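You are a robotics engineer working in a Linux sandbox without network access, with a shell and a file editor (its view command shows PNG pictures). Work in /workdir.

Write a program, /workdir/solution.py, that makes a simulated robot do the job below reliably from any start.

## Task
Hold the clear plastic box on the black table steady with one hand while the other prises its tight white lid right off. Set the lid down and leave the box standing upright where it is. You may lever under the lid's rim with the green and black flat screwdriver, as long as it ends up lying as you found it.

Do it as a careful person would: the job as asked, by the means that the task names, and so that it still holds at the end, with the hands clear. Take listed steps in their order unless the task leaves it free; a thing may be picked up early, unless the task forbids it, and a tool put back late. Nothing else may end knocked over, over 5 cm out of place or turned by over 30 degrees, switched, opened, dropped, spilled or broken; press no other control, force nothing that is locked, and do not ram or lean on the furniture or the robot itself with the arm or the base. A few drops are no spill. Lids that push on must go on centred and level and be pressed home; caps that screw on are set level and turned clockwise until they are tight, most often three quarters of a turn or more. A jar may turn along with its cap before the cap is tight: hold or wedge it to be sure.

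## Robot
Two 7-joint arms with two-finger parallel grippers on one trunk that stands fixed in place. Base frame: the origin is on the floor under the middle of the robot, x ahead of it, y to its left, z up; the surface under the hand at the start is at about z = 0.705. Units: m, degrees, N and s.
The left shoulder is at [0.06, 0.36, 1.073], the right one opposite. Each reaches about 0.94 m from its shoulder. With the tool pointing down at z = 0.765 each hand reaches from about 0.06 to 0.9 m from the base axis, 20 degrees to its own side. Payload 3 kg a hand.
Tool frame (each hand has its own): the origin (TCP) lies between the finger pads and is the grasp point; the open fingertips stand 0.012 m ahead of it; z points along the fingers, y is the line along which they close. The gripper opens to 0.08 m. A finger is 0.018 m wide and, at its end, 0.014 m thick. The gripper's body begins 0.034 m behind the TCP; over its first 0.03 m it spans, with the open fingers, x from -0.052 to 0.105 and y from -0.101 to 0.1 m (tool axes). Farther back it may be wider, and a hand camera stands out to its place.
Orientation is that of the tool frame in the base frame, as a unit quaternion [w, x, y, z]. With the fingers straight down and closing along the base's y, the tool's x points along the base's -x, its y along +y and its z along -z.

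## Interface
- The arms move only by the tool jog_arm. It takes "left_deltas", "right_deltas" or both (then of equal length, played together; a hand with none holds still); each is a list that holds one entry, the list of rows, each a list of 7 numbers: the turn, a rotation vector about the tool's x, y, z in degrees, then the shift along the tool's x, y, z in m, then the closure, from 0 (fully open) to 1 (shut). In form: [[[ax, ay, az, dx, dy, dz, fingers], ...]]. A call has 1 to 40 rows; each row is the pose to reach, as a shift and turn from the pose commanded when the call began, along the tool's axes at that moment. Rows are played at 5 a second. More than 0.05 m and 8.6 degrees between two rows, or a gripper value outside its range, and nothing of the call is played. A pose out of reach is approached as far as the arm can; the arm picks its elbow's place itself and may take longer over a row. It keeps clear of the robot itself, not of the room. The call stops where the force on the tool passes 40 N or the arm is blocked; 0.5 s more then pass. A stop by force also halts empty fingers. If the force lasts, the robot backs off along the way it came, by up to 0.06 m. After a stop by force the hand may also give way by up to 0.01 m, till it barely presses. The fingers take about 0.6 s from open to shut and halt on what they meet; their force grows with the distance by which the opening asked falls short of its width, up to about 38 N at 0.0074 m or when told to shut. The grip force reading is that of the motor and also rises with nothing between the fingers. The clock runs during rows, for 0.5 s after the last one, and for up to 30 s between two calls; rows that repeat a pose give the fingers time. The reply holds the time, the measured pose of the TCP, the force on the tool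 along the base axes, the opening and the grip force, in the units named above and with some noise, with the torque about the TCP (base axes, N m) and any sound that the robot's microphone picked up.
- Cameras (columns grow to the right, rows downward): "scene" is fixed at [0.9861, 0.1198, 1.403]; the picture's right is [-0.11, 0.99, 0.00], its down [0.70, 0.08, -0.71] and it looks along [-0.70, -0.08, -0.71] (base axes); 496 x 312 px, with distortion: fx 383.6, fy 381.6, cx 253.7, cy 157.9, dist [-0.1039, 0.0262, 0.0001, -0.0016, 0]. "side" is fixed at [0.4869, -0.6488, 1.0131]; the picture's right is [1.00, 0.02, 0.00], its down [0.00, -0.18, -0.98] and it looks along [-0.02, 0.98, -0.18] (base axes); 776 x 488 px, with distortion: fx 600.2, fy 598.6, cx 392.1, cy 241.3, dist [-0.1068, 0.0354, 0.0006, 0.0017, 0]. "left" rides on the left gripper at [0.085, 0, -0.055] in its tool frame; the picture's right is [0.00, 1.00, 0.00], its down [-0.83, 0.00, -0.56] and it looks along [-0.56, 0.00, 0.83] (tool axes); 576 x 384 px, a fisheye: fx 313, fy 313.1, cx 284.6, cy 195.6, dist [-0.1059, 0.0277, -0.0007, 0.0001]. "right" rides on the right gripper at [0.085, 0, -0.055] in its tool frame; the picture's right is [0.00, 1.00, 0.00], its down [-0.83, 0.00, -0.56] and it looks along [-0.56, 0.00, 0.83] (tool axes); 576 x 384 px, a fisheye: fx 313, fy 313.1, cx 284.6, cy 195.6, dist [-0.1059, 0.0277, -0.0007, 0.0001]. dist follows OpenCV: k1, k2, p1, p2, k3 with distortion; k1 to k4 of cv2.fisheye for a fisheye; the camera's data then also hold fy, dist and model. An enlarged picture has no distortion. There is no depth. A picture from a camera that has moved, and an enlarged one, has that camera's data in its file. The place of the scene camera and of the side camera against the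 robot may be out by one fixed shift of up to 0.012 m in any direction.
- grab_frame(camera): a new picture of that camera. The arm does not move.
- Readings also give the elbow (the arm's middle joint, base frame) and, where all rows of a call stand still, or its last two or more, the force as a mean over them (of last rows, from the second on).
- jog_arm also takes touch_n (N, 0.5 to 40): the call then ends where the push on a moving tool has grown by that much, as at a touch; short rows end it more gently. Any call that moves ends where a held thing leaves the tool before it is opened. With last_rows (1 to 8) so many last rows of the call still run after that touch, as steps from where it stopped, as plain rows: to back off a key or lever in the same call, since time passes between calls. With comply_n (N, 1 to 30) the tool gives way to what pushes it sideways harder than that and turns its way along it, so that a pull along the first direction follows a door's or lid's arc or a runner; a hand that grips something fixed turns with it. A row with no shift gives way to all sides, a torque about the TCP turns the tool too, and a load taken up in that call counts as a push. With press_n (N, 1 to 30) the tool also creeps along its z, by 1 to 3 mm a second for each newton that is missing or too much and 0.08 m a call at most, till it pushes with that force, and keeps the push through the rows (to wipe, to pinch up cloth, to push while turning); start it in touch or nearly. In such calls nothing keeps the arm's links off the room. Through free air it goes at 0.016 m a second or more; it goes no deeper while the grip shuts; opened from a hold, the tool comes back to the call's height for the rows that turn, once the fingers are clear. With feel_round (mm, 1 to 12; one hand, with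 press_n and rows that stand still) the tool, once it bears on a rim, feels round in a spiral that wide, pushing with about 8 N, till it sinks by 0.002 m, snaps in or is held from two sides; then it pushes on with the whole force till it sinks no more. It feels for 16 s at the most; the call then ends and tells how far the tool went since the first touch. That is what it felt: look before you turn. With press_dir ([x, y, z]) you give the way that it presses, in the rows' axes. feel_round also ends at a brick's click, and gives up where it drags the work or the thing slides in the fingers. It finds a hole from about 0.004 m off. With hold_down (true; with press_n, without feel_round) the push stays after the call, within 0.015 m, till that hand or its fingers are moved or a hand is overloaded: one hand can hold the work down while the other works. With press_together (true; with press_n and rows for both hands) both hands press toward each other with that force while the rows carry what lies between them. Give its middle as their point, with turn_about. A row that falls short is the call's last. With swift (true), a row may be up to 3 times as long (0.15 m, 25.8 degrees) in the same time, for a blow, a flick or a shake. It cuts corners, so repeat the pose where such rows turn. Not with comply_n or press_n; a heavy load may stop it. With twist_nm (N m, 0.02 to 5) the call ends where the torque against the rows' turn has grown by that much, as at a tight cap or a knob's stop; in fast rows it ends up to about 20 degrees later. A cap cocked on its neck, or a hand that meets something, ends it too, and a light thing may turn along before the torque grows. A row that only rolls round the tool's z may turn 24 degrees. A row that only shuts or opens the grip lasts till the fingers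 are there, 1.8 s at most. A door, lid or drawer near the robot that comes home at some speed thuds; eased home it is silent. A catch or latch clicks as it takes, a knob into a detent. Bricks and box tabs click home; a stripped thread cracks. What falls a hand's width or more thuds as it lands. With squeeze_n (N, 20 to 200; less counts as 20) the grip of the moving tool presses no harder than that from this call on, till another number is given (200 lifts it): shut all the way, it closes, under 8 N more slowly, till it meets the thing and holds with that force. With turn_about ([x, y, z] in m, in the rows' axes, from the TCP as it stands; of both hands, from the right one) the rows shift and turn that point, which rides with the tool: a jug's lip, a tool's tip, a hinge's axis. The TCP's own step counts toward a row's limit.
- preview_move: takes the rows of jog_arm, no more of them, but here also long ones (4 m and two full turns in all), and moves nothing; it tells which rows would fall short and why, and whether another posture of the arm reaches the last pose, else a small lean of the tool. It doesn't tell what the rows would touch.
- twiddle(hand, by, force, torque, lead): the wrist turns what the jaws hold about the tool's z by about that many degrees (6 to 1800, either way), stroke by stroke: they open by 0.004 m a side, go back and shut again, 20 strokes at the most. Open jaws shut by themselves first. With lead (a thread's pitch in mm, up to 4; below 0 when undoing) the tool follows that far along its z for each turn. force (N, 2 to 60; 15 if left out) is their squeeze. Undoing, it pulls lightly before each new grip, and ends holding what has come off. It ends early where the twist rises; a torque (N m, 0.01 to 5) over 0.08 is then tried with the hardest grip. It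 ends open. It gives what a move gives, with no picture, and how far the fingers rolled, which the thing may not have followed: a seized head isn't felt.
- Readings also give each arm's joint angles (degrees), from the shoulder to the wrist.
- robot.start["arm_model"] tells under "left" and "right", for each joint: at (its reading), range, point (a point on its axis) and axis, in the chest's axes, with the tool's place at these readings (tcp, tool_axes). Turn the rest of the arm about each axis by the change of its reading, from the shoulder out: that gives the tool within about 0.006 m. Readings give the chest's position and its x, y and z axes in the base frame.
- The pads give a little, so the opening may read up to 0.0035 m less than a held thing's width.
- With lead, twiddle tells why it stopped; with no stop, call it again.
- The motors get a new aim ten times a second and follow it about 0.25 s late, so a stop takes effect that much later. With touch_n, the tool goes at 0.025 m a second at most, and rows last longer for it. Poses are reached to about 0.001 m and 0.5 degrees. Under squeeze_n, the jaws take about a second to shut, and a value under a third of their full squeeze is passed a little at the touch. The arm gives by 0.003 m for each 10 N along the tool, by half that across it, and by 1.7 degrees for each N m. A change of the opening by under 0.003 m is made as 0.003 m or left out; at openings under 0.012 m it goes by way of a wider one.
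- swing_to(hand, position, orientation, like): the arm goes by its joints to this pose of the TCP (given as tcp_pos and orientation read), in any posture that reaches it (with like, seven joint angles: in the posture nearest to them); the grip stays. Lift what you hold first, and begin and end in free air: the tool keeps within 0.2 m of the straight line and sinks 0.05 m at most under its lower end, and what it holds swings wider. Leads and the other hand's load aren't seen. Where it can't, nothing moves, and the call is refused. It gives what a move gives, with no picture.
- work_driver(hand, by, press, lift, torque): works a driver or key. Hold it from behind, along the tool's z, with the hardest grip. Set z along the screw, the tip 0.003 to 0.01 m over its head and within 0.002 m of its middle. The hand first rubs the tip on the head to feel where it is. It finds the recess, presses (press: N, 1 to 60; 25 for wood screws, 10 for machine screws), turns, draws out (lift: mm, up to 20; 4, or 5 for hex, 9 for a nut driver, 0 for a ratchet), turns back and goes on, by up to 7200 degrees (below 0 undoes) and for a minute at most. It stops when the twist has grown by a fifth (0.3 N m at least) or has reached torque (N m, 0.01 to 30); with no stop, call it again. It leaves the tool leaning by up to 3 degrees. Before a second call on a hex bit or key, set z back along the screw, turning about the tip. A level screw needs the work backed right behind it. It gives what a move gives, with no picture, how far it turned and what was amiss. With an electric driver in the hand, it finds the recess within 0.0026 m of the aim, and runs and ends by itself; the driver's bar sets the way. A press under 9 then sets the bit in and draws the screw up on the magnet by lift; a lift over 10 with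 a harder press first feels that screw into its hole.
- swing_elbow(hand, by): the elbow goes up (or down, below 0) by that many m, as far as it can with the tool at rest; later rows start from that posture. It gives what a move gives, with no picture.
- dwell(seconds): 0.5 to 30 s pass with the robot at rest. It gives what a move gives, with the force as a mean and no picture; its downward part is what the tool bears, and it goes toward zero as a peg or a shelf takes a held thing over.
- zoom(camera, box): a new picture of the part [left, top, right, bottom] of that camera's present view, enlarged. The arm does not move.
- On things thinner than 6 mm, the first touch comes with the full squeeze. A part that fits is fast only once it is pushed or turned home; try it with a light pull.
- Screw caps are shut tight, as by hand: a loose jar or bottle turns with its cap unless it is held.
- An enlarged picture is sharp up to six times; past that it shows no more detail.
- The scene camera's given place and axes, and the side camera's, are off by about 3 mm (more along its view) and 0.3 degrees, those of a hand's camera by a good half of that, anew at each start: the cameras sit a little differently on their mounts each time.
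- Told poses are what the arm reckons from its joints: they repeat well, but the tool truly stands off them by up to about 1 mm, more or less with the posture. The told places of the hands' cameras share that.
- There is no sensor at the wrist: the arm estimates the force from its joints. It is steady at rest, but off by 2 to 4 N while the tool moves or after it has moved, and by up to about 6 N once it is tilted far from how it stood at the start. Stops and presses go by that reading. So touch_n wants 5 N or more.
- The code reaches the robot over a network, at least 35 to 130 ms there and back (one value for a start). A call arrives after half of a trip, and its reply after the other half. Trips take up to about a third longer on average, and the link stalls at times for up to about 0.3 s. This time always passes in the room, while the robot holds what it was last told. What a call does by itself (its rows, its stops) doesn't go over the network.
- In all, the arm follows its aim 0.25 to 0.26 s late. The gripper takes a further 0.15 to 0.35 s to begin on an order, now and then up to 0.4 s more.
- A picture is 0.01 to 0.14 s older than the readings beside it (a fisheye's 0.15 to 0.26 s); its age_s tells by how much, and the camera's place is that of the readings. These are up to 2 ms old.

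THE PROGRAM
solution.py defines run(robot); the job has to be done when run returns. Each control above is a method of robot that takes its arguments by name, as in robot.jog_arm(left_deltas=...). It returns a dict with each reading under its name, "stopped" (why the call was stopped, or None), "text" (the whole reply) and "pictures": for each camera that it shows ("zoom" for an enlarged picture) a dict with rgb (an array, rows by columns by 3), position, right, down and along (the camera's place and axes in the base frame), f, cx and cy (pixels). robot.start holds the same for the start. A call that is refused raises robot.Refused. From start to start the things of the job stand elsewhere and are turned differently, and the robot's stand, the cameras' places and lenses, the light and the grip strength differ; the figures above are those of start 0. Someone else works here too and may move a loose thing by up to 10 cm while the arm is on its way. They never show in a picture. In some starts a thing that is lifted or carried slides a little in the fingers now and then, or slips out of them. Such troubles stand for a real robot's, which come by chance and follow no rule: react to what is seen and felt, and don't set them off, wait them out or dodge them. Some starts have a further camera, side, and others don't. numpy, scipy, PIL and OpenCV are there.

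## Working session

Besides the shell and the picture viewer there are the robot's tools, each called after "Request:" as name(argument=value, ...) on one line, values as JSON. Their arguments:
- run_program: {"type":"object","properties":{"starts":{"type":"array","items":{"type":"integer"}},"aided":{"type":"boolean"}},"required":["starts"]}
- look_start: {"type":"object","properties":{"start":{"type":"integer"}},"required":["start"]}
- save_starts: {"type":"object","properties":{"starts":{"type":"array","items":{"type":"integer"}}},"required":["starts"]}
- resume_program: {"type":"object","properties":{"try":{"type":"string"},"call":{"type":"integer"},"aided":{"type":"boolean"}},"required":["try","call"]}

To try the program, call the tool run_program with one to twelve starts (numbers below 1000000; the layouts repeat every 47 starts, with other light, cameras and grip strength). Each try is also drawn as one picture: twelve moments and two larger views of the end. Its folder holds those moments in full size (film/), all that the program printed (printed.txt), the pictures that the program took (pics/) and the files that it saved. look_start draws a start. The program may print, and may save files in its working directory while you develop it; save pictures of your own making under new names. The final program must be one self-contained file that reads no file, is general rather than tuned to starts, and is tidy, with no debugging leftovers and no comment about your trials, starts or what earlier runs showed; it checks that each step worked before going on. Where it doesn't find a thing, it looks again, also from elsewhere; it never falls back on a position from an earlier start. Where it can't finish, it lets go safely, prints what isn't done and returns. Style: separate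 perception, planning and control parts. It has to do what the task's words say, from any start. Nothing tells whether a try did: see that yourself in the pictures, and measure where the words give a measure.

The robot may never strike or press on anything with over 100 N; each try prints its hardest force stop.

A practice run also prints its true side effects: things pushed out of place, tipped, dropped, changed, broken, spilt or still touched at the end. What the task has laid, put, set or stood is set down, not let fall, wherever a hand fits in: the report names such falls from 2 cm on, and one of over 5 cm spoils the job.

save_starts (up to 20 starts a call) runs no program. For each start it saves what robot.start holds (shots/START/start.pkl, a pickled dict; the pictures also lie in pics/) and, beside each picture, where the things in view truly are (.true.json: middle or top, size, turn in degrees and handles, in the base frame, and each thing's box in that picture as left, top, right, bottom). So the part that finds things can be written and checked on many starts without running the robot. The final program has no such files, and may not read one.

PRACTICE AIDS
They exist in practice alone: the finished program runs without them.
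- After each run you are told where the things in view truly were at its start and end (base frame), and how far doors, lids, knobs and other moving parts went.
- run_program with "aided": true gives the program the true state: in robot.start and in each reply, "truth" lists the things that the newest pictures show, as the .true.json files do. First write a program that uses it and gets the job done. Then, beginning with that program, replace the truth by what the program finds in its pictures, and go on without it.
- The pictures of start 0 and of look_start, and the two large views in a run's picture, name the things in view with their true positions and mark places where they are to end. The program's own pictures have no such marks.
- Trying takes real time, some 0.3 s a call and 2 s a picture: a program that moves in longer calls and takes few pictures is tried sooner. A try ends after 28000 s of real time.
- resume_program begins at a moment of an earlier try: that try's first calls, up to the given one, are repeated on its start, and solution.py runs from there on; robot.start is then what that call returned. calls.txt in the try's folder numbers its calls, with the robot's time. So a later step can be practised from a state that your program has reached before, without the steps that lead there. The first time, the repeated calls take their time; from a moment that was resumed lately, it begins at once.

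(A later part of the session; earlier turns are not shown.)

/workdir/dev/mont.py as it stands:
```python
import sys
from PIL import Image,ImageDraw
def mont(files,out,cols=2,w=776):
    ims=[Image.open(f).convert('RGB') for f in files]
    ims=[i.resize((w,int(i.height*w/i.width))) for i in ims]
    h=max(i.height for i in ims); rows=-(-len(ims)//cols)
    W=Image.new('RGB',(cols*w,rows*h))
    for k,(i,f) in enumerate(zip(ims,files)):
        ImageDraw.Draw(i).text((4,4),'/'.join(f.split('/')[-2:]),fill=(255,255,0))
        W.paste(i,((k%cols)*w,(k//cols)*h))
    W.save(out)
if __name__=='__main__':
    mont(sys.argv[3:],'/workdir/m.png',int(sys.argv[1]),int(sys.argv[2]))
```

View /workdir/runs/020_start40/film.png

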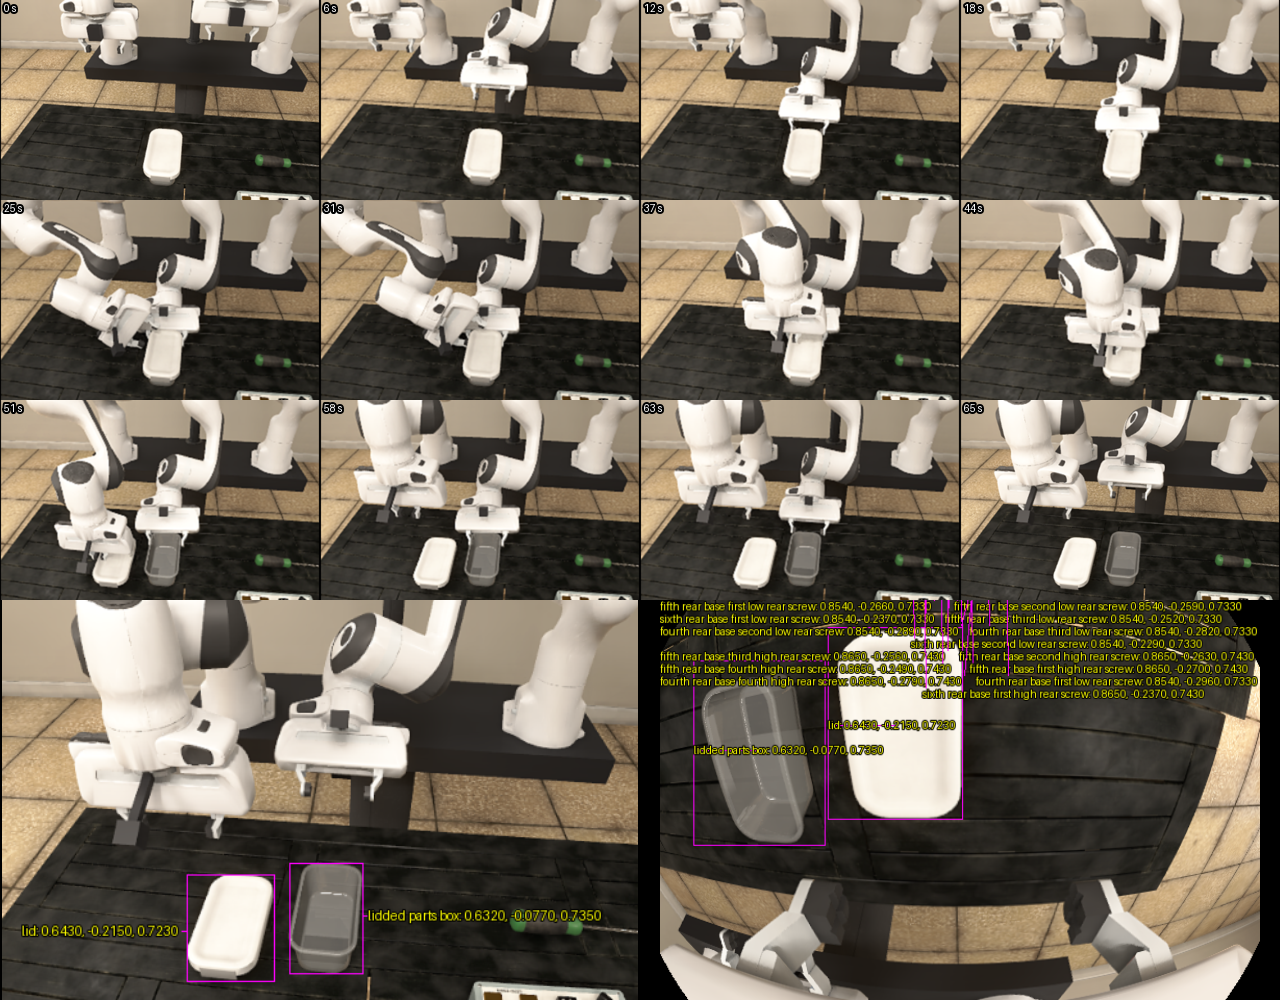

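Request:
run_program(starts=[1007,2113,3229,4331,5443,6551])

```text
start 1007: the program ran to its end; ended at 143 s after 82 calls; force stops 0; side effects: none; picture: runs/021_start1007/film.png
truly, at the start (base frame, m): lidded parts box middle [0.63, 0.068, 0.735], turned 180.0 degrees; lid middle [0.63, 0.068, 0.764], turned 180.0 degrees; long clear terminal cover middle [0.867, -0.256, 0.75], turned 90.0 degrees; plug-in relay middle [0.885, -0.133, 0.767], turned 90.0 degrees; blue wire length middle [0.902, -0.171, 0.767], turned to -0.0 degrees (shut 0.0, open 110.0); board wire middle [0.883, -0.081, 0.77], turned 90.0 degrees; board wire middle [0.906, -0.21, 0.766], turned 90.0 degrees; plug-in relay middle [0.885, -0.321, 0.767], turned 90.0 degrees; right brass pad middle [0.751, 0.284, 0.749], slid to 0.0 (shut 0.0, open 0.0); yellow wire length middle [0.901, -0.113, 0.771], turned to -0.0 degrees (shut 0.0, open 110.0); black wire length middle [0.905, -0.166, 0.761], turned to -0.0 degrees (shut 0.0, open 110.0); fourth rear relay base middle [0.885, -0.19, 0.738], slid to -0.0 (shut 0.0, open 0.0); flat screwdriver middle [0.6, 0.4, 0.72], turned 90.0 degrees; short clear terminal cover middle [0.871, -0.078, 0.75], turned 90.0 degrees; fifth rear relay base middle [0.885, -0.16, 0.738], slid to -0.0 (shut 0.0, open 0.0); sixth rear relay base middle [0.885, -0.133, 0.739], slid to 0.0 (shut 0.0, open 0.0)
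truly, at the end (base frame, m): lidded parts box middle [0.63, 0.068, 0.735], turned 179.0 degrees; lid middle [0.637, -0.072, 0.723], turned 180.0 degrees; eighth rear base third low rear screw middle [0.853, -0.042, 0.733], turned to 0.0 degrees (shut 0.0, open 1440.0); eighth rear base second low rear screw middle [0.853, -0.049, 0.733], turned to 0.0 degrees (shut 0.0, open 1440.0); eighth rear base first low rear screw middle [0.853, -0.056, 0.733], turned to 0.0 degrees (shut 0.0, open 1440.0); eighth rear base fourth high rear screw middle [0.864, -0.038, 0.743], turned to 0.0 degrees (shut 0.0, open 1440.0); eighth rear base third high rear screw middle [0.864, -0.045, 0.743], turned to 0.0 degrees (shut 0.0, open 1440.0); eighth rear base second high rear screw middle [0.864, -0.052, 0.743], turned to 0.0 degrees (shut 0.0, open 1440.0); eighth rear base first high rear screw middle [0.864, -0.059, 0.743], turned to 0.0 degrees (shut 0.0, open 1440.0); board wire middle [0.883, -0.081, 0.77], turned 90.0 degrees; short clear terminal cover middle [0.871, -0.078, 0.75], turned 90.0 degrees; seventh rear base third low rear screw middle [0.853, -0.1, 0.733], turned to 0.0 degrees (shut 0.0, open 1440.0); seventh rear base fourth high rear screw middle [0.864, -0.096, 0.743], turned to 0.0 degrees (shut 0.0, open 1440.0); seventh rear base second low rear screw middle [0.853, -0.107, 0.733], turned to 0.0 degrees (shut 0.0, open 1440.0); seventh rear base third high rear screw middle [0.864, -0.103, 0.743], turned to 0.0 degrees (shut 0.0, open 1440.0); seventh rear base first low rear screw middle [0.853, -0.114, 0.733], turned to 0.0 degrees (shut 0.0, open 1440.0)
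truly, parts that move: blue wire length turns from 0 (shut) to 110 (open) degrees: -0 at the start, -0 to -0 on the way, 0 at the end; right brass pad slides from 0 (shut) to 0 (open) mm: 0 at the start, 0 to 0 on the way, 0 at the end; yellow wire length turns from 0 (shut) to 110 (open) degrees: -0 at the start, -0 to -0 on the way, 0 at the end; black wire length turns from 0 (shut) to 110 (open) degrees: -0 at the start, -0 to -0 on the way, -0 at the end; fourth rear relay base slides from 0 (shut) to 0 (open) mm: -0 at the start, -0 to -0 on the way, -0 at the end; fifth rear relay base slides from 0 (shut) to 0 (open) mm: -0 at the start, -0 to -0 on the way, -0 at the end; sixth rear relay base slides from 0 (shut) to 0 (open) mm: 0 at the start, 0 to 0 on the way, 0 at the end; left brass pad slides from 0 (shut) to 0 (open) mm: 0 at the start, 0 to 0 on the way, 0 at the end
Done: the lid lies on the table and the box stands open in its place.

start 2113: the program ran to its end; ended at 61 s after 36 calls; force stops 0; side effects: none; picture: runs/021_start2113/film.png
truly, at the start (base frame, m): lidded parts box middle [0.68, -0.005, 0.735], turned 180.0 degrees; flat screwdriver middle [0.65, 0.35, 0.72], turned 90.0 degrees; left brass pad middle [0.801, 0.255, 0.749], slid to 0.0 (shut 0.0, open 0.0); right brass pad middle [0.801, 0.211, 0.749], slid to 0.0 (shut 0.0, open 0.0); tester dial middle [0.801, 0.349, 0.757], turned to 0.0 degrees (shut 0.0, open 80.0); tester relay base middle [0.835, 0.297, 0.76], slid to 0.0 (shut 0.0, open 0.0); test button middle [0.841, 0.252, 0.752], slid to -0.0 (shut 0.0, open 0.003); lid middle [0.68, -0.005, 0.764], turned 180.0 degrees; relay tester middle [0.835, 0.285, 0.726], turned 90.0 degrees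; nine volt battery middle [0.871, 0.347, 0.773], turned 90.0 degrees; battery holder middle [0.871, 0.347, 0.753], slid to 0.0 (shut 0.0, open 0.0); plug-in relay middle [0.796, 0.445, 0.718], turned 98.0 degrees; plug-in relay middle [0.834, 0.447, 0.718], turned 99.0 degrees
truly, at the end (base frame, m): lidded parts box middle [0.681, -0.005, 0.735], turned 179.0 degrees; lid middle [0.692, -0.146, 0.723], turned -180.0 degrees; sixth rear base first low rear screw middle [0.903, -0.187, 0.733], turned to 0.0 degrees (shut 0.0, open 1440.0); sixth rear base second low rear screw middle [0.903, -0.179, 0.733], turned to 0.0 degrees (shut 0.0, open 1440.0); fifth rear base third low rear screw middle [0.903, -0.203, 0.733], turned to 0.0 degrees (shut 0.0, open 1440.0); fifth rear base second low rear screw middle [0.903, -0.21, 0.733], turned to 0.0 degrees (shut 0.0, open 1440.0); seventh rear base first low rear screw middle [0.903, -0.164, 0.733], turned to 0.0 degrees (shut 0.0, open 1440.0); fifth rear base first low rear screw middle [0.903, -0.217, 0.733], turned to 0.0 degrees (shut 0.0, open 1440.0); seventh rear base second low rear screw middle [0.903, -0.157, 0.733], turned to 0.0 degrees (shut 0.0, open 1440.0); sixth rear base first high rear screw middle [0.914, -0.187, 0.743], turned to 0.0 degrees (shut 0.0, open 1440.0); sixth rear base second high rear screw middle [0.914, -0.179, 0.743], turned to 0.0 degrees (shut 0.0, open 1440.0); fifth rear base fourth high rear screw middle [0.914, -0.199, 0.743], turned to 0.0 degrees (shut 0.0, open 1440.0); fifth rear base third high rear screw middle [0.914, -0.206, 0.743], turned to 0.0 degrees (shut 0.0, open 1440.0); seventh rear base first high rear screw middle [0.914, -0.167, 0.743], turned to 0.0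 degrees (shut 0.0, open 1440.0); seventh rear base third low rear screw middle [0.903, -0.15, 0.733], turned to 0.0 degrees (shut 0.0, open 1440.0); fifth rear base second high rear screw middle [0.914, -0.213, 0.743], turned to 0.0 degrees (shut 0.0, open 1440.0)
truly, parts that move: left brass pad slides from 0 (shut) to 0 (open) mm: 0 at the start, 0 to 0 on the way, 0 at the end; right brass pad slides from 0 (shut) to 0 (open) mm: 0 at the start, 0 to 0 on the way, 0 at the end; tester dial turns from 0 (shut) to 80 (open) degrees: 0 at the start, 0 to 0 on the way, 0 at the end; tester relay base slides from 0 (shut) to 0 (open) mm: 0 at the start, 0 to 0 on the way, 0 at the end; test button slides from 0 (shut) to 3 (open) mm: -0 at the start, -0 to -0 on the way, -0 at the end; battery holder slides from 0 (shut) to 0 (open) mm: 0 at the start, 0 to 0 on the way, 0 at the end; black wire length turns from 0 (shut) to 110 (open) degrees: 0 at the start, 0 to 0 on the way, 0 at the end; blue wire length turns from 0 (shut) to 110 (open) degrees: 0 at the start, 0 to 0 on the way, 0 at the end
Done: the lid lies on the table and the box stands open in its place.

start 3229: the program ran to its end; ended at 62 s after 35 calls; force stops 0; side effects: none; picture: runs/021_start3229/film.png
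truly, at the start (base frame, m): lidded parts box middle [0.63, 0.094, 0.735], turned -180.0 degrees; flat screwdriver middle [0.6, 0.4, 0.72], turned 90.0 degrees; left brass pad middle [0.751, 0.354, 0.749], slid to 0.0 (shut 0.0, open 0.0); right brass pad middle [0.751, 0.31, 0.749], slid to 0.0 (shut 0.0, open 0.0); tester dial middle [0.751, 0.448, 0.757], turned to 0.0 degrees (shut 0.0, open 80.0); tester relay base middle [0.785, 0.396, 0.76], slid to 0.0 (shut 0.0, open 0.0); test button middle [0.791, 0.351, 0.752], slid to -0.0 (shut 0.0, open 0.003); relay tester middle [0.785, 0.384, 0.726], turned 90.0 degrees; nine volt battery middle [0.821, 0.446, 0.773], turned 90.0 degrees; battery holder middle [0.821, 0.446, 0.753], slid to 0.0 (shut 0.0, open 0.0); lid middle [0.63, 0.094, 0.764], turned -180.0 degrees; plug-in relay middle [0.746, 0.544, 0.718], turned 98.0 degrees; plug-in relay middle [0.783, 0.546, 0.718], turned 99.0 degrees; plug-in relay middle [0.824, 0.542, 0.718], turned 99.0 degrees; spares tray middle [0.785, 0.594, 0.717], turned 90.0 degrees; blue wire length middle [0.843, 0.185, 0.707], turned to 0.0 degrees (shut 0.0, open 110.0)
truly, at the end (base frame, m): lidded parts box middle [0.631, 0.094, 0.735], turned 180.0 degrees; lid middle [0.643, -0.046, 0.723], turned -180.0 degrees; board wire middle [0.883, -0.081, 0.77], turned 90.0 degrees; seventh rear base third low rear screw middle [0.854, -0.099, 0.733], turned to 0.0 degrees (shut 0.0, open 1440.0); seventh rear base second low rear screw middle [0.854, -0.106, 0.733], turned to 0.0 degrees (shut 0.0, open 1440.0); seventh rear base first low rear screw middle [0.854, -0.113, 0.733], turned to 0.0 degrees (shut 0.0, open 1440.0); eighth rear base first low rear screw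 middle [0.854, -0.055, 0.733], turned to 0.0 degrees (shut 0.0, open 1440.0); seventh rear base fourth high rear screw middle [0.865, -0.096, 0.743], turned to 0.0 degrees (shut 0.0, open 1440.0); seventh rear base third high rear screw middle [0.865, -0.103, 0.743], turned to 0.0 degrees (shut 0.0, open 1440.0); seventh rear base second high rear screw middle [0.865, -0.11, 0.743], turned to 0.0 degrees (shut 0.0, open 1440.0); sixth rear base second low rear screw middle [0.854, -0.129, 0.733], turned to 0.0 degrees (shut 0.0, open 1440.0); eighth rear base second low rear screw middle [0.854, -0.048, 0.733], turned to 0.0 degrees (shut 0.0, open 1440.0); short clear terminal cover middle [0.871, -0.077, 0.75], turned 90.0 degrees; seventh rear base first high rear screw middle [0.865, -0.117, 0.743], turned to 0.0 degrees (shut 0.0, open 1440.0); eighth rear base first high rear screw middle [0.865, -0.059, 0.743], turned to 0.0 degrees (shut 0.0, open 1440.0); eighth rear base third low rear screw middle [0.854, -0.041, 0.733], turned to 0.0 degrees (shut 0.0, open 1440.0)
truly, parts that move: left brass pad slides from 0 (shut) to 0 (open) mm: 0 at the start, 0 to 0 on the way, 0 at the end; right brass pad slides from 0 (shut) to 0 (open) mm: 0 at the start, 0 to 0 on the way, 0 at the end; tester dial turns from 0 (shut) to 80 (open) degrees: 0 at the start, 0 to 0 on the way, 0 at the end; tester relay base slides from 0 (shut) to 0 (open) mm: 0 at the start, 0 to 0 on the way, 0 at the end; test button slides from 0 (shut) to 3 (open) mm: -0 at the start, -0 to -0 on the way, -0 at the end; battery holder slides from 0 (shut) to 0 (open) mm: 0 at the start, 0 to 0 on the way, 0 at the end; blue wire length turns from 0 (shut) to 110 (open) degrees: 0 at the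 start, 0 to 0 on the way, -0 at the end; black wire length turns from 0 (shut) to 110 (open) degrees: 0 at the start, 0 to 0 on the way, 0 at the end
Done: the lid lies on the table and the box stands open in its place.

start 4331: the program ran to its end; ended at 63 s after 38 calls; force stops 0; side effects: none; picture: runs/021_start4331/film.png
truly, at the start (base frame, m): lidded parts box middle [0.68, 0.0, 0.735], turned -180.0 degrees; flat screwdriver middle [0.65, 0.3, 0.72], turned 90.0 degrees; left brass pad middle [0.801, 0.26, 0.749], slid to 0.0 (shut 0.0, open 0.0); tester dial middle [0.801, 0.354, 0.757], turned to 0.0 degrees (shut 0.0, open 80.0); right brass pad middle [0.801, 0.216, 0.749], slid to 0.0 (shut 0.0, open 0.0); tester relay base middle [0.835, 0.302, 0.76], slid to 0.0 (shut 0.0, open 0.0); test button middle [0.841, 0.257, 0.752], slid to -0.0 (shut 0.0, open 0.003); relay tester middle [0.835, 0.29, 0.726], turned 90.0 degrees; nine volt battery middle [0.871, 0.352, 0.773], turned 90.0 degrees; battery holder middle [0.871, 0.352, 0.753], slid to 0.0 (shut 0.0, open 0.0); lid middle [0.68, 0.0, 0.764], turned -180.0 degrees; plug-in relay middle [0.796, 0.45, 0.718], turned 98.0 degrees; plug-in relay middle [0.834, 0.452, 0.718], turned 99.0 degrees; plug-in relay middle [0.874, 0.448, 0.718], turned 99.0 degrees; spares tray middle [0.835, 0.5, 0.717], turned 90.0 degrees; pliers middle [0.957, 0.291, 0.713], turned -98.0 degrees
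truly, at the end (base frame, m): lidded parts box middle [0.682, 0.001, 0.735], turned 179.0 degrees; lid middle [0.692, -0.139, 0.723], turned -180.0 degrees; board wire middle [0.933, -0.181, 0.77], turned 90.0 degrees; seventh rear base third low rear screw middle [0.904, -0.199, 0.733], turned to 0.0 degrees (shut 0.0, open 1440.0); seventh rear base second low rear screw middle [0.904, -0.206, 0.733], turned to 0.0 degrees (shut 0.0, open 1440.0); eighth rear base first low rear screw middle [0.904, -0.155, 0.733], turned to 0.0 degrees (shut 0.0, open 1440.0); seventh rear base first low rear screw middle [0.904, -0.213, 0.733], turned to 0.0 degrees (shut 0.0, open 1440.0); eighth rear base second low rear screw middle [0.904, -0.148, 0.733], turned to 0.0 degrees (shut 0.0, open 1440.0); seventh rear base fourth high rear screw middle [0.915, -0.196, 0.743], turned to 0.0 degrees (shut 0.0, open 1440.0); seventh rear base third high rear screw middle [0.915, -0.203, 0.743], turned to 0.0 degrees (shut 0.0, open 1440.0); short clear terminal cover middle [0.921, -0.177, 0.75], turned 90.0 degrees; eighth rear base first high rear screw middle [0.915, -0.159, 0.743], turned to 0.0 degrees (shut 0.0, open 1440.0); eighth rear base third low rear screw middle [0.904, -0.141, 0.733], turned to 0.0 degrees (shut 0.0, open 1440.0); seventh rear base second high rear screw middle [0.915, -0.21, 0.743], turned to 0.0 degrees (shut 0.0, open 1440.0); eighth rear base second high rear screw middle [0.915, -0.152, 0.743], turned to 0.0 degrees (shut 0.0, open 1440.0); sixth rear base second low rear screw middle [0.904, -0.229, 0.733], turned to 0.0 degrees (shut 0.0, open 1440.0)
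truly, parts that move: left brass pad slides from 0 (shut) to 0 (open) mm: 0 at the start, 0 to 0 on the way, 0 at the end; tester dial turns from 0 (shut) to 80 (open) degrees: 0 at the start, 0 to 0 on the way, 0 at the end; right brass pad slides from 0 (shut) to 0 (open) mm: 0 at the start, 0 to 0 on the way, 0 at the end; tester relay base slides from 0 (shut) to 0 (open) mm: 0 at the start, 0 to 0 on the way, 0 at the end; test button slides from 0 (shut) to 3 (open) mm: -0 at the start, -0 to -0 on the way, -0 at the end; battery holder slides from 0 (shut) to 0 (open) mm: 0 at the start, 0 to 0 on the way, 0 at the end; blue wire length turns from 0 (shut) to 110 (open) degrees: 0 at the start, 0 to 0 on the way, -0 at the end; black wire length turns from 0 (shut) to 110 (open) degrees: 0 at the start, 0 to 0 on the way, 0 at the end
Done: the lid lies on the table and the box stands open in its place.

start 5443: the program ran to its end; ended at 62 s after 36 calls; force stops 0; side effects: none; picture: runs/021_start5443/film.png
truly, at the start (base frame, m): lidded parts box middle [0.63, 0.061, 0.735], turned -180.0 degrees; flat screwdriver middle [0.6, 0.35, 0.72], turned 90.0 degrees; lid middle [0.63, 0.061, 0.764], turned -180.0 degrees; right brass pad middle [0.751, 0.277, 0.749], slid to 0.0 (shut 0.0, open 0.0); left brass pad middle [0.751, 0.321, 0.749], slid to 0.0 (shut 0.0, open 0.0); long clear terminal cover middle [0.867, -0.305, 0.75], turned 90.0 degrees; test button middle [0.791, 0.318, 0.752], slid to -0.0 (shut 0.0, open 0.003); tester relay base middle [0.785, 0.363, 0.76], slid to 0.0 (shut 0.0, open 0.0); plug-in relay middle [0.885, -0.371, 0.767], turned 90.0 degrees; tester dial middle [0.751, 0.415, 0.757], turned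 to 0.0 degrees (shut 0.0, open 80.0); plug-in relay middle [0.885, -0.183, 0.767], turned 90.0 degrees; board wire middle [0.906, -0.259, 0.766], turned 90.0 degrees; fourth rear relay base middle [0.885, -0.239, 0.738], slid to -0.0 (shut 0.0, open 0.0); blue wire length middle [0.903, -0.221, 0.767], turned to -0.0 degrees (shut 0.0, open 110.0); plug-in relay middle [0.885, -0.418, 0.767], turned 90.0 degrees; relay tester middle [0.785, 0.351, 0.726], turned 90.0 degrees
truly, at the end (base frame, m): lidded parts box middle [0.632, 0.061, 0.735], turned 180.0 degrees; lid middle [0.642, -0.078, 0.723], turned -179.0 degrees; board wire middle [0.883, -0.131, 0.77], turned 90.0 degrees; eighth rear base first low rear screw middle [0.854, -0.105, 0.733], turned to 0.0 degrees (shut 0.0, open 1440.0); eighth rear base second low rear screw middle [0.854, -0.098, 0.733], turned to 0.0 degrees (shut 0.0, open 1440.0); seventh rear base third low rear screw middle [0.854, -0.149, 0.733], turned to 0.0 degrees (shut 0.0, open 1440.0); eighth rear base third low rear screw middle [0.854, -0.091, 0.733], turned to 0.0 degrees (shut 0.0, open 1440.0); eighth rear base first high rear screw middle [0.865, -0.109, 0.743], turned to 0.0 degrees (shut 0.0, open 1440.0); seventh rear base second low rear screw middle [0.854, -0.156, 0.733], turned to 0.0 degrees (shut 0.0, open 1440.0); eighth rear base second high rear screw middle [0.865, -0.102, 0.743], turned to 0.0 degrees (shut 0.0, open 1440.0); short clear terminal cover middle [0.871, -0.127, 0.75], turned 90.0 degrees; seventh rear base fourth high rear screw middle [0.865, -0.146, 0.743], turned to 0.0 degrees (shut 0.0, open 1440.0); eighth rear base third high rear screw middle [0.865, -0.095, 0.743], turned to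 0.0 degrees (shut 0.0, open 1440.0); seventh rear base first low rear screw middle [0.854, -0.163, 0.733], turned to 0.0 degrees (shut 0.0, open 1440.0); seventh rear base third high rear screw middle [0.865, -0.153, 0.743], turned to 0.0 degrees (shut 0.0, open 1440.0); eighth rear base fourth high rear screw middle [0.865, -0.088, 0.743], turned to 0.0 degrees (shut 0.0, open 1440.0)
truly, parts that move: right brass pad slides from 0 (shut) to 0 (open) mm: 0 at the start, 0 to 0 on the way, 0 at the end; left brass pad slides from 0 (shut) to 0 (open) mm: 0 at the start, 0 to 0 on the way, 0 at the end; test button slides from 0 (shut) to 3 (open) mm: -0 at the start, -0 to -0 on the way, -0 at the end; tester relay base slides from 0 (shut) to 0 (open) mm: 0 at the start, 0 to 0 on the way, 0 at the end; tester dial turns from 0 (shut) to 80 (open) degrees: 0 at the start, 0 to 0 on the way, 0 at the end; fourth rear relay base slides from 0 (shut) to 0 (open) mm: -0 at the start, -0 to -0 on the way, -0 at the end; blue wire length turns from 0 (shut) to 110 (open) degrees: -0 at the start, -0 to -0 on the way, -0 at the end; fifth rear relay base slides from 0 (shut) to 0 (open) mm: -0 at the start, -0 to -0 on the way, -0 at the end
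Done: the lid lies on the table and the box stands open in its place.

start 6551: the program ran to its end; ended at 86 s after 49 calls; force stops 0; side effects: none; picture: runs/021_start6551/film.png
truly, at the start (base frame, m): lidded parts box middle [0.575, 0.05, 0.735], turned -180.0 degrees; right brass pad middle [0.696, 0.266, 0.749], slid to 0.0 (shut 0.0, open 0.0); left brass pad middle [0.696, 0.31, 0.749], slid to 0.0 (shut 0.0, open 0.0); tester relay base middle [0.73, 0.352, 0.76], slid to 0.0 (shut 0.0, open 0.0); test button middle [0.736, 0.307, 0.752], slid to -0.0 (shut 0.0, open 0.003); tester dial middle [0.696, 0.404, 0.757], turned to 0.0 degrees (shut 0.0, open 80.0); flat screwdriver middle [0.6, 0.3, 0.72], turned 90.0 degrees; nine volt battery middle [0.766, 0.402, 0.773], turned 90.0 degrees; relay tester middle [0.73, 0.34, 0.726], turned 90.0 degrees; battery holder middle [0.766, 0.402, 0.753], slid to 0.0 (shut 0.0, open 0.0); lid middle [0.575, 0.05, 0.764], turned -180.0 degrees; plug-in relay middle [0.691, 0.5, 0.718], turned 98.0 degrees; pliers middle [0.852, 0.34, 0.713], turned -98.0 degrees; plug-in relay middle [0.728, 0.502, 0.718], turned 99.0 degrees; plug-in relay middle [0.769, 0.498, 0.718], turned 99.0 degrees; plug-in relay middle [0.885, -0.233, 0.767], turned 90.0 degrees
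truly, at the end (base frame, m): lidded parts box middle [0.576, 0.051, 0.735], turned 179.0 degrees; lid middle [0.585, -0.09, 0.723], turned -180.0 degrees; flat screwdriver middle [0.6, 0.3, 0.72], turned 90.0 degrees; board wire middle [0.883, -0.181, 0.77], turned 90.0 degrees; short clear terminal cover middle [0.871, -0.177, 0.75], turned 90.0 degrees; yellow wire length middle [0.895, -0.154, 0.767], turned to 0.0 degrees (shut 0.0, open 110.0); plug-in relay middle [0.885, -0.233, 0.767], turned 90.0 degrees; eighth rear relay base middle [0.885, -0.148, 0.738], slid to -0.0 (shut 0.0, open 0.0); seventh rear relay base middle [0.885, -0.206, 0.738], slid to -0.0 (shut 0.0, open 0.0); sixth rear relay base middle [0.885, -0.233, 0.739], slid to 0.0 (shut 0.0, open 0.0); right brass pad middle [0.696, 0.266, 0.749], slid to 0.0 (shut 0.0, open 0.0); fifth rear relay base middle [0.885, -0.259, 0.738], slid to -0.0 (shut 0.0, open 0.0); black wire length middle [0.854, 0.022, 0.707], turned to 0.0 degrees (shut 0.0, open 110.0); blue wire length middle [0.903, -0.271, 0.767], turned to -0.0 degrees (shut 0.0, open 110.0); yellow wire length middle [0.928, -0.144, 0.757], turned to 0.0 degrees (shut 0.0, open 110.0); board wire middle [0.924, -0.214, 0.755], turned 90.0 degrees
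truly, parts that move: right brass pad slides from 0 (shut) to 0 (open) mm: 0 at the start, 0 to 0 on the way, 0 at the end; left brass pad slides from 0 (shut) to 0 (open) mm: 0 at the start, 0 to 0 on the way, 0 at the end; tester relay base slides from 0 (shut) to 0 (open) mm: 0 at the start, 0 to 0 on the way, 0 at the end; test button slides from 0 (shut) to 3 (open) mm: -0 at the start, -0 to -0 on the way, -0 at the end; tester dial turns from 0 (shut) to 80 (open) degrees: 0 at the start, 0 to 0 on the way, 0 at the end; battery holder slides from 0 (shut) to 0 (open) mm: 0 at the start, 0 to 0 on the way, 0 at the end; fifth rear relay base slides from 0 (shut) to 0 (open) mm: -0 at the start, -0 to -0 on the way, -0 at the end; fourth rear relay base slides from 0 (shut) to 0 (open) mm: -0 at the start, -0 to -0 on the way, -0 at the end
Done: the lid lies on the table and the box stands open in its place.
```

View /workdir/runs/021_start1007/film.png

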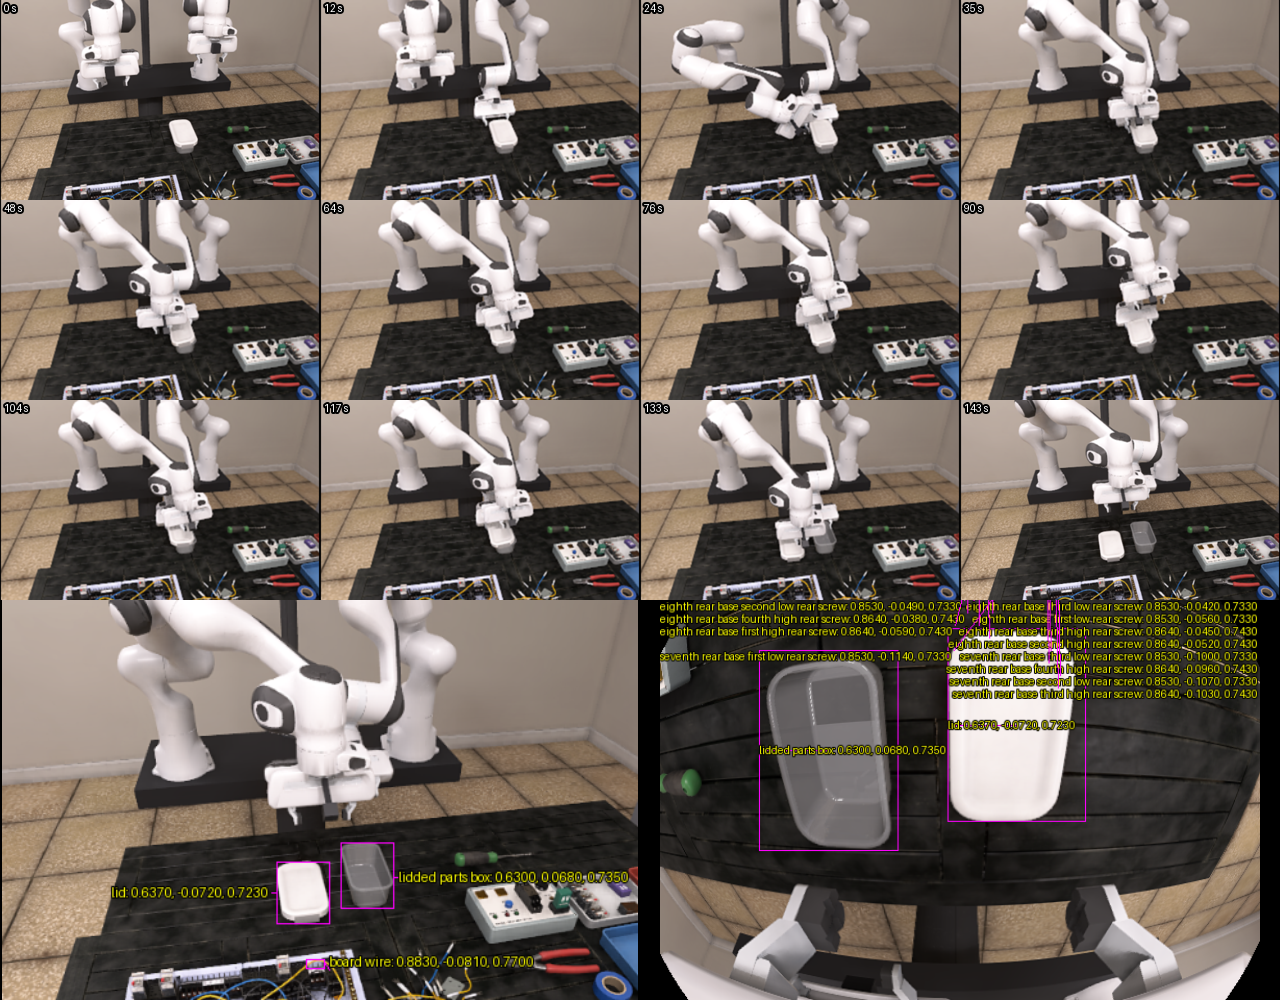

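View /workdir/runs/021_start6551/film.png

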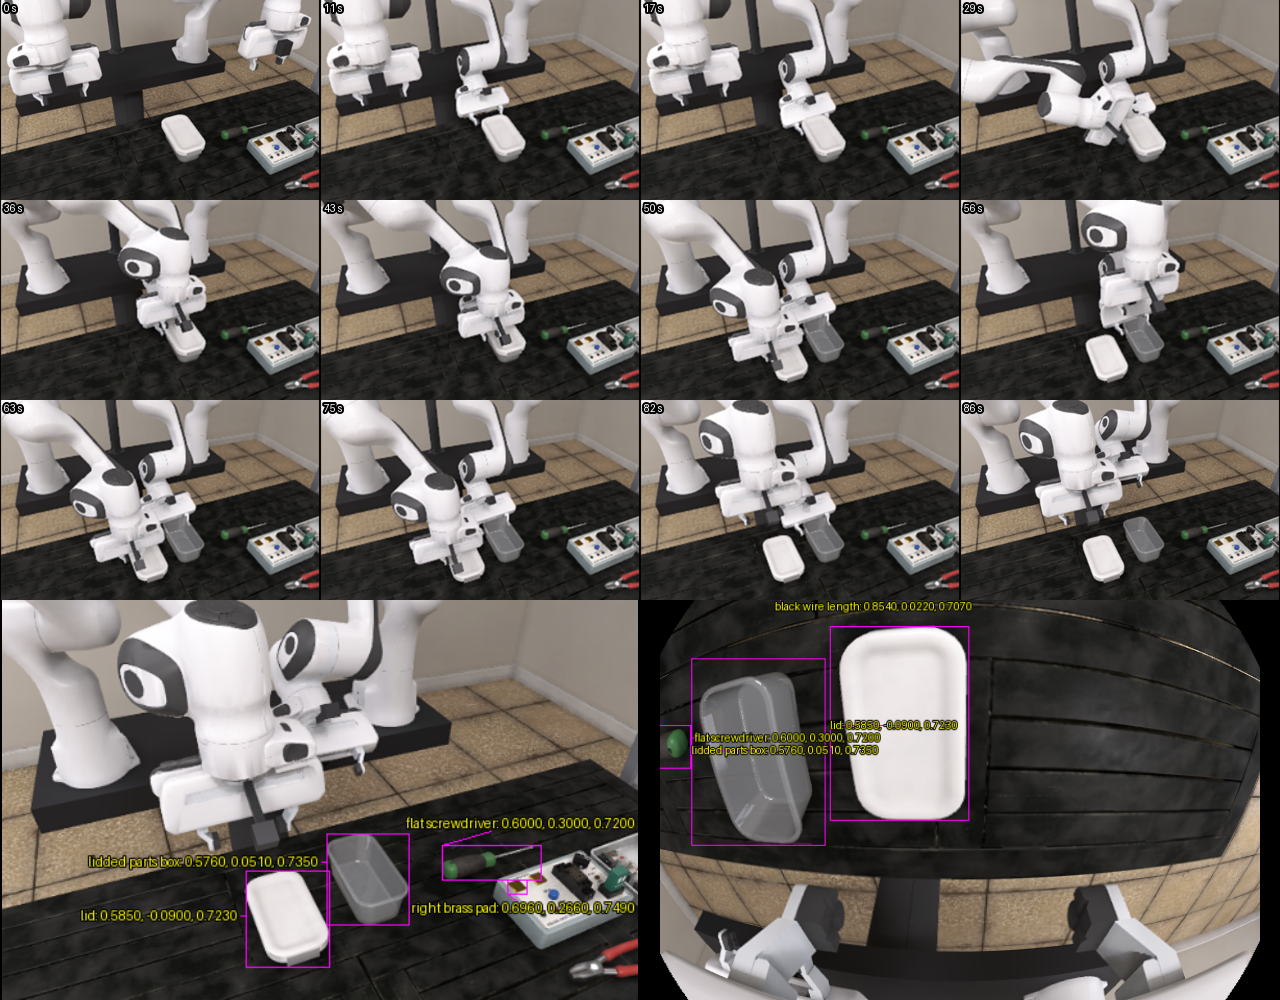

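```bash
cd /workdir && ls runs/021_start1007 runs/021_start1007/pics runs/021_start1007/film && cut -c1-230 runs/021_start1007/calls.txt && echo ------- && cut -c1-230 runs/021_start6551/calls.txt && ls runs/021_start6551/pics
```

```text
runs/021_start1007:
calls.txt
film
film.png
pics
printed.txt
solution.py

runs/021_start1007/film:
00_0s.png
01_12s.png
02_24s.png
03_35s.png
04_48s.png
05_64s.png
06_76s.png
07_90s.png
08_104s.png
09_117s.png
10_133s.png
11_143s.png

runs/021_start1007/pics:
000_left.json
000_left.png
000_right.json
000_right.png
000_scene.json
000_scene.png
000_side.json
000_side.png
004_left.json
004_left.png
007_left.json
007_left.png
013_left.json
013_left.png
040_right.json
040_right.png
043_right.json
043_right.png
054_right.json
054_right.png
056_right.json
056_right.png
068_right.json
068_right.png
070_right.json
070_right.png
082_right.json
082_right.png
084_right.json
084_right.png
102_left.json
102_left.png
103_right.json
103_right.png
1 1.9 s jog_arm
2 5.5 s swing_to
3 5.6 s grab_frame
4 11.7 s jog_arm
5 11.8 s grab_frame
6 13.0 s jog_arm
7 14.5 s jog_arm
8 15.3 s jog_arm
9 17.2 s jog_arm
10 17.2 s grab_frame
11 21.4 s swing_to
12 23.9 s jog_arm
13 25.3 s jog_arm
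14 26.1 s jog_arm
15 26.8 s jog_arm
16 27.6 s jog_arm
17 28.3 s jog_arm
18 29.1 s jog_arm
19 30.3 s jog_arm
20 31.1 s jog_arm
21 32.3 s jog_arm
22 34.6 s jog_arm
23 36.6 s jog_arm
24 41.9 s jog_arm
25 43.2 s jog_arm
26 45.0 s jog_arm
27 46.3 s jog_arm
28 47.6 s jog_arm
29 49.0 s jog_arm
30 50.8 s jog_arm
31 51.7 s jog_arm
32 51.8 s grab_frame
33 53.3 s jog_arm
34 53.4 s grab_frame
35 56.3 s jog_arm
36 58.3 s jog_arm
37 64.5 s jog_arm
38 65.8 s jog_arm
39 67.2 s jog_arm
40 68.6 s jog_arm
41 70.1 s jog_arm
42 71.3 s jog_arm
43 71.3 s grab_frame
44 72.7 s jog_arm
45 72.8 s grab_frame
46 75.8 s jog_arm
47 77.8 s jog_arm
48 83.7 s jog_arm
49 85.1 s jog_arm
50 86.4 s jog_arm
51 87.8 s jog_arm
52 89.8 s jog_arm
53 90.9 s jog_arm
54 91.0 s grab_frame
55 92.3 s jog_arm
56 92.4 s grab_frame
57 95.4 s jog_arm
58 97.4 s jog_arm
59 104.2 s jog_arm
60 105.4 s jog_arm
61 106.8 s jog_arm
62 108.1 s jog_arm
63 109.9 s jog_arm
64 111.1 s jog_arm
65 111.1 s grab_frame
66 112.5 s jog_arm
67 112.5 s grab_frame
68 115.5 s jog_arm
69 117.5 s jog_arm
70 123.8 s jog_arm
71 124.9 s jog_arm
72 126.7 s jog_arm
73 129.8 s jog_arm
74 132.8 s jog_arm
75 134.2 s jog_arm
76 136.0 s jog_arm
77 137.7 s jog_arm
78 139.2 s jog_arm
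79 141.2 s jog_arm
80 142.5 s jog_arm
81 142.6 s grab_frame
82 142.6 s grab_frame
-------
1 4.5 s swing_to
2 4.7 s grab_frame
3 10.9 s jog_arm
4 11.1 s grab_frame
5 12.3 s jog_arm
6 14.1 s jog_arm
7 14.9 s jog_arm
8 16.9 s jog_arm
9 17.0 s grab_frame
10 21.0 s swing_to
11 23.6 s jog_arm
12 25.0 s jog_arm
13 25.8 s jog_arm
14 26.6 s jog_arm
15 27.4 s jog_arm
16 28.3 s jog_arm
17 29.1 s jog_arm
18 29.9 s jog_arm
19 31.1 s jog_arm
20 31.9 s jog_arm
21 33.1 s jog_arm
22 35.5 s jog_arm
23 37.6 s jog_arm
24 43.0 s jog_arm
25 44.5 s jog_arm
26 46.3 s jog_arm
27 49.8 s jog_arm
28 51.0 s jog_arm
29 52.6 s jog_arm
30 54.6 s jog_arm
31 56.2 s jog_arm
32 56.3 s grab_frame
33 57.9 s jog_arm
34 58.0 s grab_frame
35 60.5 s jog_arm
36 62.6 s jog_arm
37 67.4 s jog_arm
38 69.0 s jog_arm
39 70.9 s jog_arm
40 71.9 s jog_arm
41 75.4 s jog_arm
42 76.8 s jog_arm
43 78.6 s jog_arm
44 80.2 s jog_arm
45 81.8 s jog_arm
46 83.8 s jog_arm
47 85.2 s jog_arm
48 85.3 s grab_frame
49 85.5 s grab_frame
000_left.json
000_left.png
000_right.json
000_right.png
000_scene.json
000_scene.png
000_side.json
000_side.png
002_left.json
002_left.png
005_left.json
005_left.png
011_left.json
011_left.png
040_right.json
040_right.png
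042_right.json
042_right.png
060_left.json
060_left.png
061_right.json
061_right.png
```

```bash
cd /workdir && P=runs/021_start1007/pics && python dev/mont.py 4 480 $P/040_right.png $P/054_right.png $P/068_right.png $P/082_right.png $P/043_right.png $P/056_right.png $P/070_right.png $P/084_right.png && sed -n 318,356p solution.py && ls dev
```

```text
    inside = LID.distance(x, y) < 0.012
    footprint = np.column_stack([x[inside], y[inside], np.zeros(inside.sum())])
    pixels, seen = project(picture, np.array([place.world(footprint) for place in places]))
    values = sample(image, pixels)
    return np.mean(~seen | (values > 1.5 * np.median(values) + 25), axis=1)


# ------------------------------------------------------------------ planning

HOLD_PITCH, HOLD_ROLL, HOOK_PITCH = np.radians([28, 5, 30])
HOLD_AXES = axes_from([np.cos(HOLD_PITCH), 0, -np.sin(HOLD_PITCH)], UP)
HOOK_AXES = axes_from([0, np.cos(HOOK_PITCH), -np.sin(HOOK_PITCH)], [1, 0, 0])
PINCH_AXES = axes_from(-UP, [1, 0, 0])
POSTURES = {"left": [70, 42, -25, 135, -130, 44, 5], "right": [0, 45, 35, 110, -50, 30, -110]}

# Places of the left tool in the seated lid's frame, on its way to the grip.
OVERLOOK = (-0.14, 0, 0.087)
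BEHIND = (-0.115, 0, -0.039)
AT_CORNERS = (-0.085, 0, -0.039)
PALM_ON_LID = (-0.060, 0, -0.039)
GRIP = (-0.0615, 0.0012, -0.0383)
SURVEY_PLACES = [(0.42, 0.2, 1.0), (0.42, -0.05, 1.0), (0.58, 0.1, 1.0)]

# Places of the right hand's lower fingertip in the seated lid's frame.
HOOK_ABOVE = (0.0, -0.08, 0.017)
HOOK_BESIDE = (-0.038, -0.062, -0.024)
HOOK_UNDER = (-0.038, -0.043, -0.024)
HOOK_TIP = np.array([0.0, 0.04, 0.012])     # that fingertip in the tool frame

RIGHT_RIM, LEFT_RIM = (0.01, -0.043), (0.01, 0.043)     # where the lid can be pinched, in its frame
PINCH_HEIGHT = 0.008        # the tool above the lid's top when a fingertip is on its sunken floor
PINCH_OPENING = 0.028
CLEARING_LIFT = 0.015       # takes the lid's skirt over the box's rim
SPOTS = [(0.012, -0.14), (0.012, -0.18), (-0.03, -0.18), (0.05, -0.14), (0.012, -0.22), (-0.03, -0.22)]


def holder_pose(box, place):
    return box.child(place, HOLD_AXES)

cal.py
cal2.py
cal3.py
debug.py
e1.py
e2.py
e3.py
e4.py
e5.py
e6.py
e7.py
e8.py
e9.py
head.py
inject.py
inject2.py
inject3.py
kin.py
lib.py
main.py
main_v1.py
mont.py
perc.py
t1.py
t2.py
t_lean.py
t_loose.py
tp.py
tp2.py
util.py
```

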